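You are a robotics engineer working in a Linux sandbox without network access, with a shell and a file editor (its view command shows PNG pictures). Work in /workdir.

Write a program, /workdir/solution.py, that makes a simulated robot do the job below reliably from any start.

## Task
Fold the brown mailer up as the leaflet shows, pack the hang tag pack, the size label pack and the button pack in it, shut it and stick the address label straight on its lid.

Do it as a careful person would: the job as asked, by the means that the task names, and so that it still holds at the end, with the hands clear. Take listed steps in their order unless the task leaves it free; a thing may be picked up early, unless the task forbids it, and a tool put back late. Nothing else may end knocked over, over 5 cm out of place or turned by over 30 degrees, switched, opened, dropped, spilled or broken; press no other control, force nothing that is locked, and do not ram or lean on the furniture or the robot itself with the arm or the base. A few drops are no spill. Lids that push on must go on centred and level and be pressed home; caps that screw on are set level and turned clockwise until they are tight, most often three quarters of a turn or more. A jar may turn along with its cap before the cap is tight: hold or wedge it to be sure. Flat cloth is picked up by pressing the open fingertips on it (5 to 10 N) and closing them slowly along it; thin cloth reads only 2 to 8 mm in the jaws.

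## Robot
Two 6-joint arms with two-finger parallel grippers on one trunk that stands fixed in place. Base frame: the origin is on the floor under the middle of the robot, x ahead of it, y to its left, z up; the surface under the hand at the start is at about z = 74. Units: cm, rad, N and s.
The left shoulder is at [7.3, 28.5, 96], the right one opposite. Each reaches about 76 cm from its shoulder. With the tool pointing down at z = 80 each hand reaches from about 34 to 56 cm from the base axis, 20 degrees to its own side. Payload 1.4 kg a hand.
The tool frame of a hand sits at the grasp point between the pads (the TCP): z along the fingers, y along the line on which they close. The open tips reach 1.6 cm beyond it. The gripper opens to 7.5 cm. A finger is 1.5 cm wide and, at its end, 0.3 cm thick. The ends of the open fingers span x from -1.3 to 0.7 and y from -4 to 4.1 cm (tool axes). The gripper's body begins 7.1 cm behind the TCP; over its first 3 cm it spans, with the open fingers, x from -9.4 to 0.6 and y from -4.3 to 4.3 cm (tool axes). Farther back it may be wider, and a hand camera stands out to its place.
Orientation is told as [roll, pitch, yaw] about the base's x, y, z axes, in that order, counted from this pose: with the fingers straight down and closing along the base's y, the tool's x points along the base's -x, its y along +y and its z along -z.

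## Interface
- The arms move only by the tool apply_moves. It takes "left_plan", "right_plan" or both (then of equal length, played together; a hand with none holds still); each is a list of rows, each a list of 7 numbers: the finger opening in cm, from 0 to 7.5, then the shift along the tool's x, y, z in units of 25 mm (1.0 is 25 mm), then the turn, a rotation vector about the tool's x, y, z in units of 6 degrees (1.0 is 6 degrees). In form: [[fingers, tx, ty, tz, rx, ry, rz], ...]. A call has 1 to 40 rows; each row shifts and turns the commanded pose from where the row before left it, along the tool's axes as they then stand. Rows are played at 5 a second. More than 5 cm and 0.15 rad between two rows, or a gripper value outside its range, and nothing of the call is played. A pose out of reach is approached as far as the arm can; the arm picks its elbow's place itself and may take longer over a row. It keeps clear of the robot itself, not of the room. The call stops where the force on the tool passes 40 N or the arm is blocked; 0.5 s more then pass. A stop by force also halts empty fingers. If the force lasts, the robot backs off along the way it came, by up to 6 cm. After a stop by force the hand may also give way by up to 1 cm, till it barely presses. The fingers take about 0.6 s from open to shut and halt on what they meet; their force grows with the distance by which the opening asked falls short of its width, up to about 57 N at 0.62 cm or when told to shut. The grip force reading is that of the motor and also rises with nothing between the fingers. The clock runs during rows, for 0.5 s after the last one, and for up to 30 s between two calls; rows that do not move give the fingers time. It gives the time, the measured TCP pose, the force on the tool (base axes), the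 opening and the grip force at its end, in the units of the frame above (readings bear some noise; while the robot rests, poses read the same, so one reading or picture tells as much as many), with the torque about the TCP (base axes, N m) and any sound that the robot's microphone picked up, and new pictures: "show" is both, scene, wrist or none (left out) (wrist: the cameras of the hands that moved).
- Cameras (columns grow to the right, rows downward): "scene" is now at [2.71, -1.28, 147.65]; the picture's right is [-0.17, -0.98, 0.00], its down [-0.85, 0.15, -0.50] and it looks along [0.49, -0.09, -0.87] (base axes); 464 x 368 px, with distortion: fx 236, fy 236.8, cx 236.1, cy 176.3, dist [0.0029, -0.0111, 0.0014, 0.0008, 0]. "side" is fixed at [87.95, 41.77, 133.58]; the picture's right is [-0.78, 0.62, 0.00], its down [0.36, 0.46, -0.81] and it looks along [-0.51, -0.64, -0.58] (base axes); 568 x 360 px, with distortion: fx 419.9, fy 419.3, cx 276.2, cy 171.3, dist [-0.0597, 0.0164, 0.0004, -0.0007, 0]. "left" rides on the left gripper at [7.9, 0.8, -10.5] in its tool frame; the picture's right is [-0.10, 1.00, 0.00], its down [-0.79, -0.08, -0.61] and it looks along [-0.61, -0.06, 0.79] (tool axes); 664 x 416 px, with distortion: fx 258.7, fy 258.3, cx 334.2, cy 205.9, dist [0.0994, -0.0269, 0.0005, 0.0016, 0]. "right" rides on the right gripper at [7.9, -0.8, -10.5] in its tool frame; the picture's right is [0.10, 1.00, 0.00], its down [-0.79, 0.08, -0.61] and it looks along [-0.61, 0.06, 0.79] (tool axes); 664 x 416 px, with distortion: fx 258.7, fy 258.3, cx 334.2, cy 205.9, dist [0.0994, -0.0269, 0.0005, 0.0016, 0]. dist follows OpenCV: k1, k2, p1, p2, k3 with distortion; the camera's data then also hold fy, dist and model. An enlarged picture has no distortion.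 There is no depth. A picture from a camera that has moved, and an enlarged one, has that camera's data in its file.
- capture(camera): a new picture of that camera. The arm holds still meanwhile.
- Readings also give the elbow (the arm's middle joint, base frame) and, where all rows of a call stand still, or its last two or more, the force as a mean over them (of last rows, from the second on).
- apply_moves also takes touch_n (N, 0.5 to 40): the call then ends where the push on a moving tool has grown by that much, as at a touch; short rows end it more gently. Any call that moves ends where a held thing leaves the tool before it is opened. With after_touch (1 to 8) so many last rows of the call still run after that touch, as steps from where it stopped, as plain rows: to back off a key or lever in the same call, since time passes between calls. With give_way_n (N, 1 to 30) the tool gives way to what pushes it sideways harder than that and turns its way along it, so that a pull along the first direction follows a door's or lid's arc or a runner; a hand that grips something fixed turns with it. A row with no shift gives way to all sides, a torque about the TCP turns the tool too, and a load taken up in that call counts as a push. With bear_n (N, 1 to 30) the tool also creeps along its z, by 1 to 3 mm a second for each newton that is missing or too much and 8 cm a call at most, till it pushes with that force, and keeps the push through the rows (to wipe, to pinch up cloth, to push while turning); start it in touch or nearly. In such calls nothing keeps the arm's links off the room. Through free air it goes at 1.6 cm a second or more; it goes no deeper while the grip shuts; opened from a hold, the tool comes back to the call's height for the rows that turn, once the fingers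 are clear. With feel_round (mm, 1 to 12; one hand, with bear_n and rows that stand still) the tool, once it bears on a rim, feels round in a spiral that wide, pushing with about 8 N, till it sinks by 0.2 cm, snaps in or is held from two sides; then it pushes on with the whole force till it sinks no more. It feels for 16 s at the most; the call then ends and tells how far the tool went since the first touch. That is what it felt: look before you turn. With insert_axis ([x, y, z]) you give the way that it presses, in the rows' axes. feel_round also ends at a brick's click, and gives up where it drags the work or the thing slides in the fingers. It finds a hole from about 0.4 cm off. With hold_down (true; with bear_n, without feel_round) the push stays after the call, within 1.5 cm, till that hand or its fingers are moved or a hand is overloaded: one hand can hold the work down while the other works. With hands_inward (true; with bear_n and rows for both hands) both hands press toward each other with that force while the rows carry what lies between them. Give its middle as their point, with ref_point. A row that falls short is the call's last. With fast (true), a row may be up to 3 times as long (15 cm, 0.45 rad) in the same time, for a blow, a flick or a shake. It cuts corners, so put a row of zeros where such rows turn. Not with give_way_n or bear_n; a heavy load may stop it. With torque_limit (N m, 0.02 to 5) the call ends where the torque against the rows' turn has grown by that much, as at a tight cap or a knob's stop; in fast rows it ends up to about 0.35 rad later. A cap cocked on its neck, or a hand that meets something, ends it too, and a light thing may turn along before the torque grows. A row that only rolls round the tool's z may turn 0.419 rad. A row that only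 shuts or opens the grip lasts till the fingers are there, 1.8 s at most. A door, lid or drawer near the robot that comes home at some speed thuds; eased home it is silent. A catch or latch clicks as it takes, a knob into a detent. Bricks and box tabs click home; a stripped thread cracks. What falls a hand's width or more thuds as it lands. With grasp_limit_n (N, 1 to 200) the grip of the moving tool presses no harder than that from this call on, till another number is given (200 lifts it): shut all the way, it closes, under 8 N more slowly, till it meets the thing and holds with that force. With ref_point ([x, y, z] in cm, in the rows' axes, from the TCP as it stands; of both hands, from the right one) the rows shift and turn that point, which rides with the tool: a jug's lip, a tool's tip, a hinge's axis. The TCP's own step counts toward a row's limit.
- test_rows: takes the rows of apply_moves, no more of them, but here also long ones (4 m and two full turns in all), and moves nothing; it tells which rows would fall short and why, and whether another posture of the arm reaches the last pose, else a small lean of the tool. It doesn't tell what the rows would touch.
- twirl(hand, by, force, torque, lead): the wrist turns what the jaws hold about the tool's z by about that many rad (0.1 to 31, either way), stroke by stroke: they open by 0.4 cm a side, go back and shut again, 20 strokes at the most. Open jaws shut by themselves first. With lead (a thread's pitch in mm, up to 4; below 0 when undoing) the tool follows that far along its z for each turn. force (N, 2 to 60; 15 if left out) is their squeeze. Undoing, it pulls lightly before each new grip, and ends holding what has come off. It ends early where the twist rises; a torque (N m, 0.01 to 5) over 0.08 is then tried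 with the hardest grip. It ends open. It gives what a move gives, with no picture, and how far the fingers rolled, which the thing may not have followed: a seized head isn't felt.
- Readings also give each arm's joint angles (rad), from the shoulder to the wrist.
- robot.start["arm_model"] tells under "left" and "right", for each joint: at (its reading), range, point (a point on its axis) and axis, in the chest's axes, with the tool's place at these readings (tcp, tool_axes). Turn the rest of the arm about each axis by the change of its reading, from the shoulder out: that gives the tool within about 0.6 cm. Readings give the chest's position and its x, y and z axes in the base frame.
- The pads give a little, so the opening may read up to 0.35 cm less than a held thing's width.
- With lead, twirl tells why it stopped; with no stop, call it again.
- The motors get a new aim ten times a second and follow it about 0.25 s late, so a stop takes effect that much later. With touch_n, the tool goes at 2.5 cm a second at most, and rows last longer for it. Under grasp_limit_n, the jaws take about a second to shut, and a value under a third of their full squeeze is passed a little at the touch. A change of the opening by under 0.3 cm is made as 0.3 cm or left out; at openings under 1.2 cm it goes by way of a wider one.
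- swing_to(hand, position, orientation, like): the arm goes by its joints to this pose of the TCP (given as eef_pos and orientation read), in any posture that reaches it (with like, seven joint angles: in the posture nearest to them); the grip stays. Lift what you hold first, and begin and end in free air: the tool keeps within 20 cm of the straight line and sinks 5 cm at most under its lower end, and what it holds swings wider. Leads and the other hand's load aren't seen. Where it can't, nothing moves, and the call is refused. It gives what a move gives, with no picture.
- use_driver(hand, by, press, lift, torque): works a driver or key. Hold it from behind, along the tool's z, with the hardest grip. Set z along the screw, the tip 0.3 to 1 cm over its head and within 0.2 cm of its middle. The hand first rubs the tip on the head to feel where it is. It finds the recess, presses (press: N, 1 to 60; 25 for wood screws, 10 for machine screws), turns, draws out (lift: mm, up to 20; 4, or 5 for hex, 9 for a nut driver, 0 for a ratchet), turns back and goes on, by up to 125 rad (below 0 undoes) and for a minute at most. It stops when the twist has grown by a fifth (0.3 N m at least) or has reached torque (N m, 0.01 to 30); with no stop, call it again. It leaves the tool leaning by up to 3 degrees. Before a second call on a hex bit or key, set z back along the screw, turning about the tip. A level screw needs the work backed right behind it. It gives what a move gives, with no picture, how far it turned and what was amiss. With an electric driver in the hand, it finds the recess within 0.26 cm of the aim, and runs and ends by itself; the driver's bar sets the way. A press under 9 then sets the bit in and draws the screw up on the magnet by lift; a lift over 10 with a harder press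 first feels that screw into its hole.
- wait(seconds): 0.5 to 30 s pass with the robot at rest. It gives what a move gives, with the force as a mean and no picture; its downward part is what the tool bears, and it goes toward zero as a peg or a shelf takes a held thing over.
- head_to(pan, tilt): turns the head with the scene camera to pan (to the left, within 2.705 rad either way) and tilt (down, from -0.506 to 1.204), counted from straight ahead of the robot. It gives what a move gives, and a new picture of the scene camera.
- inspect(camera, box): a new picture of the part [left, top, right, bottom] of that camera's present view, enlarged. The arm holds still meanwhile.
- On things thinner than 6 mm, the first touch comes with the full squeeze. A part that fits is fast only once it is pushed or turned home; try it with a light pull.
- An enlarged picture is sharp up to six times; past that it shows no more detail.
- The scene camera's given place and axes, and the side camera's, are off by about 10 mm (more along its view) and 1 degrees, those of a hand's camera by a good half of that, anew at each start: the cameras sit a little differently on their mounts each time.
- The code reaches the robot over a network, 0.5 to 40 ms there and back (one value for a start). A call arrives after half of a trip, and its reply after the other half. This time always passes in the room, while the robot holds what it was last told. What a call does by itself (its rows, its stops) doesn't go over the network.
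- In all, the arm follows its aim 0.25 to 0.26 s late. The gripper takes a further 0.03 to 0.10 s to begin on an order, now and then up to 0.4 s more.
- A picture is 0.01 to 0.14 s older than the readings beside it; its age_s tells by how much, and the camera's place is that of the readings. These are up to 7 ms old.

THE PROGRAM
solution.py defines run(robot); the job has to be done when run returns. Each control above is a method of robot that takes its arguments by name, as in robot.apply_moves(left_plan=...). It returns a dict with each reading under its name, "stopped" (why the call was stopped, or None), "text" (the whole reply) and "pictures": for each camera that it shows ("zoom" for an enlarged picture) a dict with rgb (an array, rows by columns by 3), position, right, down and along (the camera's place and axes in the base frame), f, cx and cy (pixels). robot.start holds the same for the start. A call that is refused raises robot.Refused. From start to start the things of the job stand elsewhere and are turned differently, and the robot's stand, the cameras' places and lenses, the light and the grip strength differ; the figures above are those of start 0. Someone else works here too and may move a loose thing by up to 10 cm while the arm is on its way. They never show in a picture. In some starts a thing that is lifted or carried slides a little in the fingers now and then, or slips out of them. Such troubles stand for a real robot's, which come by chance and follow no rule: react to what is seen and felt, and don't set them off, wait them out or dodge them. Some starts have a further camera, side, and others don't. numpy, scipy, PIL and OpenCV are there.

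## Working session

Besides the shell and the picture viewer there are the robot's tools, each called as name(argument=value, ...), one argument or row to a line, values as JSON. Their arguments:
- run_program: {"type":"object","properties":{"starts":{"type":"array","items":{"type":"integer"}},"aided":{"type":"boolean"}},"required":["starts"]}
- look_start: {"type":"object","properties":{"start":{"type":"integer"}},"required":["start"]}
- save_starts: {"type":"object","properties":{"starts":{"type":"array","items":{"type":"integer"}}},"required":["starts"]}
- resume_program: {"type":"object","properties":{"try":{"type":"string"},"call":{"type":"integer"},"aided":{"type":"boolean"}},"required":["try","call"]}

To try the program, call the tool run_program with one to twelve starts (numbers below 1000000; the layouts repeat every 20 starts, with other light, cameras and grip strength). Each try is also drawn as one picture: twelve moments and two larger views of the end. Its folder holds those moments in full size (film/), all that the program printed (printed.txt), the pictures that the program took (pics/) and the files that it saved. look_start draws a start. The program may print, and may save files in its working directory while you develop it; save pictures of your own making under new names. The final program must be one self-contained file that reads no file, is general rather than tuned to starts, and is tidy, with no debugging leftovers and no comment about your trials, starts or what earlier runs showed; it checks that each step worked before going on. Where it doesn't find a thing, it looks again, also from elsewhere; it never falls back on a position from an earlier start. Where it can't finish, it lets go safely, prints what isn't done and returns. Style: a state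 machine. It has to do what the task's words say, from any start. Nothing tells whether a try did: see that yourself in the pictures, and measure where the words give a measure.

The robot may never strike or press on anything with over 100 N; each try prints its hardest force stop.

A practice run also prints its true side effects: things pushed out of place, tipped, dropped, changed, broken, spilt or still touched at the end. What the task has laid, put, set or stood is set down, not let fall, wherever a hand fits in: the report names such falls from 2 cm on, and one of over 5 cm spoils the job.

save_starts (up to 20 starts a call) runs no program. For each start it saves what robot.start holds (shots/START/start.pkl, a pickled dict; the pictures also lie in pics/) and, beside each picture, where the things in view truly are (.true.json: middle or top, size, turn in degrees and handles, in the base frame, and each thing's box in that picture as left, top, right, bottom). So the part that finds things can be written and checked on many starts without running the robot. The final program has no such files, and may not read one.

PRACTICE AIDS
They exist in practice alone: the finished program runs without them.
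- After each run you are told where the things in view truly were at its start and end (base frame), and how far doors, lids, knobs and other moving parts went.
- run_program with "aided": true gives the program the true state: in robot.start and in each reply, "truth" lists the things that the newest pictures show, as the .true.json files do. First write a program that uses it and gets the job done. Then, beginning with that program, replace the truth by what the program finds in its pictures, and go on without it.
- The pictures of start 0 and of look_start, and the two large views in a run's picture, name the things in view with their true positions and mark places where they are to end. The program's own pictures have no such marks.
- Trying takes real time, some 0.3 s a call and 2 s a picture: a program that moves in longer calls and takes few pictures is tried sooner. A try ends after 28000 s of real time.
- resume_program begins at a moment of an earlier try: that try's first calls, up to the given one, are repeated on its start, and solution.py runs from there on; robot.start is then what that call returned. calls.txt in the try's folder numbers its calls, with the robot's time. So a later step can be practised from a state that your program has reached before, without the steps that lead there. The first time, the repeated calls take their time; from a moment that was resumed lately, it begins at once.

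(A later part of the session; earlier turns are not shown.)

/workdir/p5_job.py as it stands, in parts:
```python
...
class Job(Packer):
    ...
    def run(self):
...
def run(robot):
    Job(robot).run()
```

```bash
cd /workdir && cat > lg2.py <<'E'
import sys,subprocess,re
# compact: collapse stroke series, drop repeats
out=subprocess.run(['python3','lg.py']+sys.argv[1:],capture_output=True,text=True).stdout.split('\n'); last=None; seen=set()
for l in out:
    m=re.match(r' (\d+) (crease_inner_wall \w+|fold_back_ear \w+|raise_front) => +(\[.*?\] \S+) .*?\((\w+)=\d+\)(.*)',l)
    if m:
        v=re.search(m[4]+r'=(-?\d+)',m[5]); t=(v[1] if v else '.')+(' '+m[5][m[5].index('WRONG'):] if 'WRONG' in m[5] else '')
        print((' '+t) if last==m[4] else f'{"" if last else chr(10)} | {m[1]} {m[4]} {m[3]}: {t}',end=''); last=m[4]; continue
    if l.startswith('====='): seen=set()
    k=re.sub(r'\d\.\d\d','',l)
    if k in seen or not l: continue
    seen.add(k); print('\n'+l.replace('; the commanded pose is now the measured one','').replace('stopped in ','')[:190],end=''); last=None
print()
E
for s in 102 111 114 107; do python3 lg2.py 104_start$s; done
```

```text
===== 104_start102
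gauge (([25.5, -2.3, 74. ]), ([26.22, -2.02, 74. ]), (1.256660719253432)) bounds 19.0 -43.5 64.5 (15, 63, -44)
cal right 0.97 [ 0.4 0.8 -0.4 -1. -2. -1.6]
cal left 0.97 [-1.5 0.2 -0.6 3.4 -1.1 1.9]
 90 shift_pack hang tag pack 90 take_pack hang tag pack 227.96340949162146 0 109 slide_blank =>  [35.3 -4.1] 4 front=-3 tuck=2
 125 slide_blank =>  [35.4 -3.9] 1 
 | 141 ri [35.4 -3.8] 1: . 23 41 | 180 li [35.3 -3.1] 1: . 3 25 38 | 232 rbe [35.1 -3.1] 1: 18 37 74 82 | 282 lbe [35. -3.2] 1: 6 33 71 85 | 332 rbe [35. -3.5] 0: 86 | 344 front [35. -3.5] 0: . . 8 27 68
 409 set_front =>  [35.7 -3.5] 1 (front=84) front=82 lfe=-10 rfe=-10
 427 fold_front_ear right =>  [35.7 -3.6] 1 (rfe=86) front=80 rfe=84
 447 fold_front_ear left =>  [35.7 -3.5] 1 (lfe=86) lfe=84
 466 crease_outer_wall right =>  [35.7 -3.6] 1 (ro=42 ri=41) ro=43 ri=32
 486 crease_outer_wall left =>  [35.7 -3.4] 1 (lo=42 li=41) lo=43 li=32
 506 hold_back_up 522 roll_wall right
 STOP 530 row 2 (right hand): the held thing left the tool
 STOP 532 row 3 (right hand): the held thing left the tool
 =>  [39.5 -4.5] 0 TILT 27 (back=86 ro=90 rt=85 ri=95) front=81 back=86 ro=51 rt=39 ri=69 0.28 0.31 WRONG rt=85/39 ri=95/69 ro=90/51 [40.2 -4.7] -3
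PRINT While locking the side walls: the mailer is not clearly seen
 562 recover =>  [39.5 -4.5] 0 TILT 27 (base=0 lid=1 tuck=2 lfe=83) tuck=2 lfe=83 0.29 0.29 WRONG rt=85/39 ri=95/69 ro=90/51 [40.2 -4.7] -3
PRINT While looking again: the mailer is not clearly seen
 =>  [39.5 -4.5] 0 TILT 27 (base=0 lid=1 tuck=2 lfe=83) tuck=2 lfe=83 0.29 0.29 WRONG rt=85/39 ri=95/69 ro=90/51 [40.2 -4.7] -3
PRINT Gave up recovering. Not done: locking the side walls; packing the packs; folding the lid's wings; shutting the lid; sticking the label on; pressing the label down
label in box frame [ 4.72 32.91 7.5 ] -15.0 0
END SIDE_WALLS 622 1109.0

===== 104_start111
gauge (([51. , -2.3, 74. ]), ([51.74, -2.32, 74. ]), (0.7223027820406571)) bounds 25.0 -43.5 74.5 (25, 78, -43)
cal right 0.99 [ 0.5 0.3 -0.8 -0.9 1. 1. ]
cal left 0.97 [-0.4 0.4 -0.5 1.1 0.2 1.3]
 90 shift_pack button pack 90 take_pack button pack 102.15520901842918 0 109 slide_blank =>  [37.5 -4.5] 99 
 126 slide_blank =>  [36.6 -4. ] 79  0.84
 142 slide_blank =>  [36.1 -3.3] 58 tuck=2
 158 slide_blank =>  [36. -3.2] 30 ri=2
 174 slide_blank =>  [35.9 -3.8] 6 
 190 slide_blank =>  [36.1 -4. ] 1 front=-3
 | 206 ri [36.1 -3.7] 1: 23 35 | 232 li [36.1 -3.4] 1: . 11
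 258 crease_inner_wall left
 STOP 261 row 11 (left hand): the force on the tool passed its limit at 40 N (the readings are from after the stop)
PRINT While creasing the inner walls: row 11 (left hand): the force on the tool passed its limit at 40 N (the readings are from after the stop)
 261 recover =>  [36. -3.8] 2 (base=0 front=-3 back=-0 lid=-0) li=9
 | 280 li [36.1 -4.1] 2: 26 | 295 rbe [36. -3.6] 2: 18 38 72 81 85 | 357 lbe [36. -4.3] 2: 29 40 74 83 | 407 front [36.1 -4.2] 1: 3 10 25
 446 raise_front
 STOP 451 row 18 (right hand): the held thing left the tool
 =>  [37.8 -4.3] 2 (front=78) front=68 lid=-2
 460 shift_pack hang tag pack 460 take_pack hang tag pack 155.92228018397458 0 481 set_front =>  [37.9 -4.3] 2 (front=84) front=81 lfe=-9 rfe=-9
 499 fold_front_ear right =>  [37.9 -4.5] 2 (rfe=86) rfe=83
 519 fold_front_ear left =>  [37.9 -4.5] 2 (lfe=86) lfe=84
 538 crease_outer_wall right =>  [38. -4.8] 2 (ro=42 ri=35) ro=43 rt=2 ri=31
 558 crease_outer_wall left =>  [38. -4.7] 2 (lo=42 li=30) lo=43 lt=6 li=27
 578 hold_back_up 594 roll_wall right
 STOP 599 row 7 (right hand): the held thing left the tool
 STOP 603 row 5 (right hand): the arm was blocked
PRINT While locking the side walls: row 5 (right hand): the arm was blocked
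 603 recover =>  [39.5 -4.5] 0 TILT 40 (base=0 lid=-0 tuck=2 lfe=84) front=75 back=86 tuck=2 lfe=83 ro=51 rt=24 ri=72 0.31 0.31 WRONG rt=85/24 ri=95/72 ro=90/51 li=33/27 [39.4 -4.6] -6
PRINT While looking again: the mailer is not clearly seen
 =>  [39.5 -4.5] 0 TILT 40 (base=0 lid=-0 tuck=2 lfe=84) tuck=2 lfe=83 0.27 0.27 WRONG rt=85/24 ri=95/72 ro=90/51 li=33/27 [39.4 -4.6] -6
PRINT Gave up recovering. Not done: locking the side walls; packing the packs; folding the lid's wings; shutting the lid; sticking the label on; pressing the label down
label in box frame [15.79 33.07 7.5 ] 7.0 0
END SIDE_WALLS 669 1140.1

===== 104_start114
gauge (([41.5, -3.3, 74. ]), ([41.09, -3.65, 74. ]), (-0.023451219208453722)) bounds 28.5 -45.0 79.0 (29.5, 85, -44)
cal right 1.00 [-0.6 0.7 -0.6 -1. -0.8 0.4]
cal left 0.99 [-0.1 0.9 -1. -0.3 -1. -3.6]
 90 slide_blank =>  [36.5 -3.8] 4 
 106 slide_blank =>  [36.3 -4. ] -0 front=-2
 | 122 ri [36.4 -3.9] -0: 7 28 37 | 161 li [36.2 -3.3] 1: . . 18 32 | 213 rbe [36.2 -4.1] 1: 7 35 70 82 | 263 lbe [36.2 -4.6] 1: 29 71 | 289 rbe [36.2 -4.6] 0: 86 | 301 lbe [36.2 -4.5] 1: 84 | 313 front [36.1 -4.5] 0: 6 21 39 63
 364 set_front =>  [36.9 -4.6] 2 (front=84) front=80 lfe=-8 rfe=-8
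 382 fold_front_ear right =>  [37. -4.7] 2 (rfe=86) rfe=84
 402 fold_front_ear left =>  [37. -4.6] 2 (lfe=86) lfe=84
 421 crease_outer_wall right =>  [37. -4.8] 2 (ro=42 ri=35) ro=43 ri=35
 441 crease_outer_wall left =>  [37.1 -4.6] 1 (lo=42 li=36) lo=43 lt=6 li=31
 461 hold_back_up 477 roll_wall right
 STOP 482 row 7 (right hand): the held thing left the tool
 STOP 483 row 2 (right hand): the held thing left the tool
 STOP 488 row 6 (right hand): the held thing left the tool
 STOP 492 row 2 (right hand): the force on the tool passed its limit at 40 N (the readings are from after the stop)
PRINT While locking the side walls: row 2 (right hand): the force on the tool passed its limit at 40 N (the readings are from after the stop)
 492 recover =>  [39.5 -4.5] 0 TILT 41 (base=0 lid=1 tuck=1 lfe=85) front=75 back=86 lfe=83 ro=51 rt=29 ri=72 0.26 0.26 WRONG rt=85/29 ri=95/72 ro=90/51 [40.1 -5. ] -5
PRINT While looking again: the mailer is not clearly seen
 =>  [39.5 -4.5] 0 TILT 41 (base=0 lid=1 tuck=1 lfe=85) lfe=83 0.26 0.26 WRONG rt=85/29 ri=95/72 ro=90/51 [40.1 -5. ] -5
PRINT Gave up recovering. Not done: locking the side walls; packing the packs; folding the lid's wings; shutting the lid; sticking the label on; pressing the label down
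label in box frame [11.02 31.28 7.5 ] 42.0 0
END SIDE_WALLS 562 972.3

===== 104_start107
gauge (([44.1, 2.3, 74. ]), ([43.25, 2.47, 74. ]), (-0.52285119162309)) bounds 23.0 -44.0 77.5 (26.5, 81, -43)
cal right 0.99 [-0. 0.4 -0.6 1. 1.2 5.1]
cal left 0.99 [-0.6 0.5 -0.8 -0.6 -2.6 -1.7]
 90 shift_pack size label pack 90 take_pack size label pack 78.57191271031746 0 109 shift_pack button pack 109 take_pack button pack 161.6646479537844 0
 STOP 116 row 1 (right hand): the held thing left the tool
PRINT While putting the blank in its place: the button pack is not in the fingers
 119 recover =>  [43.3 2.5] 1 (base=0 front=0 back=0 lid=0) 
 140 shift_pack button pack 140 take_pack button pack 161.7013092558404 0 159 slide_blank =>  [36.7 -3.4] 0 
 | 175 ri [36.7 -3.5] 0: 2 24 40 | 214 li [36.7 -3.3] 0: . 15 30 | 253 rbe [36.8 -4.4] 1: 8 34 71 82 | 303 lbe [36.7 -5.1] 1: 30 68
 329 fold_back_ear left
PRINT While folding the back ears: the right hand does not reach [45.3 2.1 83.5]
 329 recover =>  [36.6 -5.1] 0 (base=0 front=-1 back=0 lid=-0) 
 343 fold_back_ear left
 343 recover =>  [36.6 -5.1] 0 (base=0 front=-1 back=0 lid=-1) 
 361 fold_back_ear left
 361 recover =>  [36.6 -5.1] 0 (base=0 front=0 back=0 lid=-1) 
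 | 379 rbe [36.6 -5.3] 0: 86 | 393 lbe [36.5 -7.1] -2: 73
 405 shift_pack button pack 405 take_pack button pack 90.29013107827677 0 426 slide_blank =>  [36.1 -4.2] -1 
 442 fold_back_ear left
PRINT While folding the back ears: the right hand does not reach [44.9 2.6 83.6]
 442 recover =>  [36.1 -4.2] -1 (base=0 front=-1 back=-1 lid=0) front=-2
 456 fold_back_ear left
 456 recover =>  [36. -4.2] -1 (base=0 front=-2 back=-1 lid=1) lid=-2
 | 474 front [36.2 -4.2] -1: 11 26 45 65
 527 set_front =>  [36.5 -4.3] -0 (front=84) front=80 lfe=-9 rfe=-9
 545 fold_front_ear right =>  [36.5 -4.3] -0 (rfe=86) rfe=84
 565 fold_front_ear left =>  [36.5 -4.2] -0 (lfe=86) lfe=84
 584 crease_outer_wall right =>  [36.5 -4.3] -0 (ro=42 ri=38) ro=43 ri=35
 604 crease_outer_wall left =>  [36.5 -4.1] 0 (lo=42 li=32) lo=43 li=30
 624 hold_back_up 640 roll_wall right
 STOP 645 row 7 (right hand): the held thing left the tool
 STOP 649 row 6 (right hand): the held thing left the tool
 STOP 650 row 2 (right hand): the held thing left the tool
 =>  [39.5 -4.5] 0 TILT 44 (back=86 ro=90 rt=85 ri=95) front=80 back=86 lo=34 ro=51 rt=38 ri=70 0.10 0.21 WRONG rt=85/38 ri=95/70 ro=90/51 lo=43/34 [40.9 -5. ] -4
PRINT While locking the side walls: the mailer is not clearly seen
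 681 recover =>  [39.5 -4.5] 0 TILT 44 (base=0 lid=1 tuck=1 lfe=84) lfe=84 0.20 0.20 WRONG rt=85/38 ri=95/70 ro=90/51 lo=43/34 [40.9 -5. ] -4
PRINT While looking again: the mailer is not clearly seen
 =>  [39.5 -4.5] 0 TILT 44 (base=0 lid=1 tuck=1 lfe=84) lfe=84 0.19 0.19 WRONG rt=85/38 ri=95/70 ro=90/51 lo=43/34 [40.9 -5. ] -4
PRINT Gave up recovering. Not done: locking the side walls; packing the packs; folding the lid's wings; shutting the lid; sticking the label on; pressing the label down
label in box frame [16.35 37.61 7.5 ] -23.0 0
END SIDE_WALLS 717 1133.0
```

```bash
cd /workdir && for s in 113 117; do python3 lg2.py 104_start$s; done
```

```text
===== 104_start113
gauge (([26.7, 4. , 74. ]), ([26.34, 3.83, 74. ]), (-1.0189077027762323)) bounds 18.5 -44.5 66.0 (15, 66, -44)
cal right 0.98 [-0.9 0.8 -0.8 -3.6 0.6 0.5]
cal left 0.98 [ 0.5 0.5 -0.1 -2.8 -0.5 1.5]
 90 shift_pack hang tag pack 90 take_pack hang tag pack 224.45177738285977 0 109 shift_pack size label pack 109 take_pack size label pack 116.80062879568814 0 128 shift_pack button pack 128 
 | 163 ri [35. -3.4] 0: 6 25 38 | 202 li [35.1 -2.7] 1: . 6 24 37 | 254 rbe [35.1 -3.5] 1: 6 31 72 82 | 305 lbe [35. -2.6] 1: 7 32 | 331 rbe [35. -3.7] 1: 86 | 343 lbe [35. -3.5] 1: 67
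 355 fold_back_ear left
PRINT While folding the back ears: the right hand does not reach [43.5 3.8 81.8]
 357 recover =>  [35. -3.5] 1 (base=0 front=-4 back=-1 lid=1) front=-4
 | 376 lbe [35. -3.5] 1: 82 | 390 front [35. -3.5] 1: -2 5 8 23 65
 455 set_front =>  [35.7 -3.6] 2 (front=84) front=80 lfe=-7 rfe=-7
 473 fold_front_ear right =>  [35.7 -3.7] 2 (rfe=86) rfe=84
 493 fold_front_ear left =>  [35.8 -3.6] 2 (lfe=86) lfe=83
 512 crease_outer_wall right =>  [35.7 -3.7] 2 (ro=42 ri=39) back=-2 ro=42 ri=32
 532 crease_outer_wall left =>  [35.7 -3.6] 2 (lo=42 li=37) lid=2 lo=43 li=35
 552 hold_back_up 568 roll_wall right
 STOP 576 row 6 (right hand): the held thing left the tool
 STOP 577 row 3 (right hand): the held thing left the tool
 SOUND 590 heard: click, click
 =>  [40.2 -5. ] -1 (back=86 ro=90 rt=85 ri=95) front=89 back=89 lbe=85 rfe=90 rbe=90 ro=90 rt=85 ri=95
 604 pinch_wall right 609 roll_wall left
 STOP 617 row 2 (left hand): the held thing left the tool
 SOUND 622 heard: click, click
 =>  [40.4 -5.1] -2 (back=89 lo=90 lt=85 li=95) back=89 lfe=90 lbe=90 lo=90 lt=87 li=98 rt=83
 646 pack hang tag pack 180.50073988095696 0 0 646 take_pack hang tag pack 180.50073988095696 0 =>  [40.3 -5.1] -2 
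 675 pack size label pack 180.0327571742637 0 1 675 take_pack size label pack 180.0327571742637 0
 STOP 682 row 1 (right hand): the held thing left the tool
PRINT While packing the packs: the size label pack is not in the fingers
 684 recover =>  [40.3 -5.2] -2 (base=0 lid=1 tuck=-2 lw=1) 
 707 pack size label pack 179.94207626197294 0 1 707 take_pack size label pack 179.94207626197294 0 =>  [40.3 -5.2] -2 
 734 pack button pack 180.89947190798404 0 2 734 take_pack button pack 180.89947190798404 0 =>  [40.3 -5.2] -2 
 755 crease_wings =>  [41.2 -5.3] -2 (lid=2 lw=62 rw=62) lid=4 lw=61 rw=61
 775 flatten_wings =>  [42.1 -4.5] -1 (lid=4 lw=90 rw=90) back=90 lw=91 rw=90
 793 crease_tuck =>  [42.2 -4.5] -1 (lid=0 tuck=33) lid=-2 tuck=36
 811 shut_lid
 STOP 821 row 7 (right hand): the held thing left the tool
 =>  [42.1 -4.9] -1 (lid=91 tuck=88) back=93 lid=47 tuck=46 0.96 WRONG tuck=54/46
 832 shut_lid =>  [42.2 -5. ] -1 (lid=91 tuck=88) lid=50 tuck=46 0.96 WRONG rw=82/90
 852 shut_lid =>  [42.2 -5.1] -1 (lid=91 tuck=88) lid=51 tuck=46 0.96 WRONG rw=80/90
 872 shut_lid =>  [42.2 -5.1] -1 (lid=91 tuck=88) lid=52 tuck=45 0.96 WRONG rw=80/90
PRINT Gave up shutting the lid. Not done: shutting the lid; sticking the label on; pressing the label down
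label in box frame [ 7.7 28.9 7.5] 30.0 0
END LID 892 1308.6

===== 104_start117
gauge (([25.3, 1.1, 74. ]), ([26.3 , 1.76, 74. ]), (0.37359381664001035)) bounds 20.5 -43.5 69.5 (15, 68, -44)
cal right 0.98 [-0.6 0.2 -1. 1.2 -1.3 -1.2]
cal left 0.97 [-0.2 0.2 0.3 1.7 0.7 4.4]
 90 shift_pack hang tag pack 90 take_pack hang tag pack 188.0449794751442 20 109 shift_pack button pack 109 take_pack button pack 214.15137430235757 0 128 slide_blank =>  [35.5 -1.4] -6 lbe=
 144 slide_blank =>  [35.9 -4.3] 0 front=-3
 | 160 ri [35.9 -4.3] 0: 2 WRONG ri=9/2 22 58 | 199 li [35.9 -3.9] 0: . . . . 4 22 34 | 290 rbe [35.9 -4.7] 1: 4 21 39 71 82 85 | 365 lbe [35.6 -4.7] 1: . 9 17 37 71 83 | 441 front [35.5 -5.8] -0: 5 8 7 25 64
 506 set_front
 STOP 513 row 3 (left hand): the force on the tool passed its limit at 40 N (the readings are from after the stop)
PRINT While raising the front wall: row 3 (left hand): the force on the tool passed its limit at 40 N (the readings are from after the stop)
 513 recover =>  [41.1 -5.5] 8 (base=0 front=65 back=-1 lid=0) front=74 tuck=2
 537 shift_pack hang tag pack 537 take_pack hang tag pack 180.4889465214983 0 556 slide_blank =>  [37. -4.2] 2 back=-2
 572 set_front =>  [37.2 -4.3] 3 (front=84) front=83 lfe=-10 rfe=-10
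 590 fold_front_ear right =>  [37.3 -4.3] 3 (rfe=86) rfe=84
 610 fold_front_ear left =>  [37.2 -4.3] 3 (lfe=86) lfe=84
 629 crease_outer_wall right =>  [37.3 -4.3] 3 (ro=42 ri=60) ro=41 rt=2 ri=44
 649 crease_outer_wall left =>  [37.2 -4.2] 3 (lo=42 li=37) lo=43 li=32
 669 hold_back_up 685 roll_wall right
 STOP 690 row 6 (right hand): the held thing left the tool
 STOP 692 row 6 (right hand): the held thing left the tool
 STOP 695 row 2 (right hand): the held thing left the tool
 SOUND 704 heard: click, click
 =>  [40.9 -4.8] 1 (back=86 ro=90 rt=85 ri=95) front=89 back=88 lo=41 rfe=90 rbe=90 ro=90 rt=83 ri=96
 718 pinch_wall right 723 roll_wall left
 STOP 731 row 3 (left hand): the held thing left the tool
 SOUND 736 heard: click, click
 =>  [41. -5.] 0 (back=88 lo=90 lt=85 li=95) back=88 lid=2 lfe=90 lbe=90 lo=90 lt=86 li=98 ri=98
 760 pack hang tag pack 135.3692161514507 0 0 760 take_pack hang tag pack 135.3692161514507 0 =>  [41. -5.] 0 
 789 pack size label pack 190.30012483656364 0 1 789 take_pack size label pack 190.30012483656364 0 =>  [41.1 -5. ] 0 
 816 pack button pack 180.2560281975355 0 2 816 take_pack button pack 180.2560281975355 0
PRINT While packing the packs: the button pack is not where it was
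 819 recover =>  [41. -5.] 0 (base=0 lid=3 tuck=-2 lw=2) lid=3
 838 pack button pack 180.09298315751425 0 2 838 take_pack button pack 180.09298315751425 0 =>  [41.1 -5.1] 0 
 859 crease_wings =>  [42. -5.3] 2 (lid=3 lw=62 rw=62) lid=6 lw=60 rw=61
 879 flatten_wings =>  [42.6 -4.6] 1 (lid=6 lw=90 rw=90) lid=5 lw=94 rw=94
 897 crease_tuck =>  [42.7 -4.6] 1 (lid=5 tuck=33) lid=2 tuck=39
 915 shut_lid
 STOP 925 row 5 (right hand): the held thing left the tool
 =>  [42.8 -5.1] 2 (lid=91 tuck=88) back=93 lid=87 tuck=86 li=94
 942 take_label 948 stick_label
 hang None [43.94 -7.2 85.83] (([44.36, -7.52, 85.4 ]), (1.3735938166400103))
PRINT While sticking the label on: the label is not in view
 964 recover =>  [42.7 -5. ] 2 (base=0 lid=87 tuck=86 lw=94) lid=87 tuck=86 lw=94 0.95 WRONG rw=102/94
Traceback (most recent call last):
 File "solution.py", line 2339, in checked_run
 try: s.run()
 ~~~~~^^
 File "solution.py", line 1947, in run
 self.state = getattr(self, "do_" + self.state.name.lower())()
 ~~~~~~~~~~~~~~~~~~~~~~~~~~~~~~~~~~~~~~~~~~~~~~^^
 File "solution.py", line 2239, in w
 s.ck(); return _f(s)
 ~~~~^^
 File "solution.py", line 2212, in ck
 open('ck.txt', 'a').write(f"{s.robot.n} {s.state.name} " + base64.b64encode(zlib.compress(pickle.dumps(d))).decode() + '\n')
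 ~~~~~~~~~~~~^^^
_pickle.PicklingError: Can't pickle <class '<run_path>.Stop'>: import of module '<run_path>' failed
label in box frame [-12.18 6.43 0. ] 59.0 180
END LABEL 976 1416.4
```

```bash
cd /workdir && wc -l p*.py dev.py aid.py
```

```text
   357 p1_core.py
   398 p2_see.py
   195 p2b_track.py
   265 p3_bench.py
   418 p4_fold.py
   540 p5_job.py
     1 poses.py
    55 dev.py
   115 aid.py
  2344 total
```

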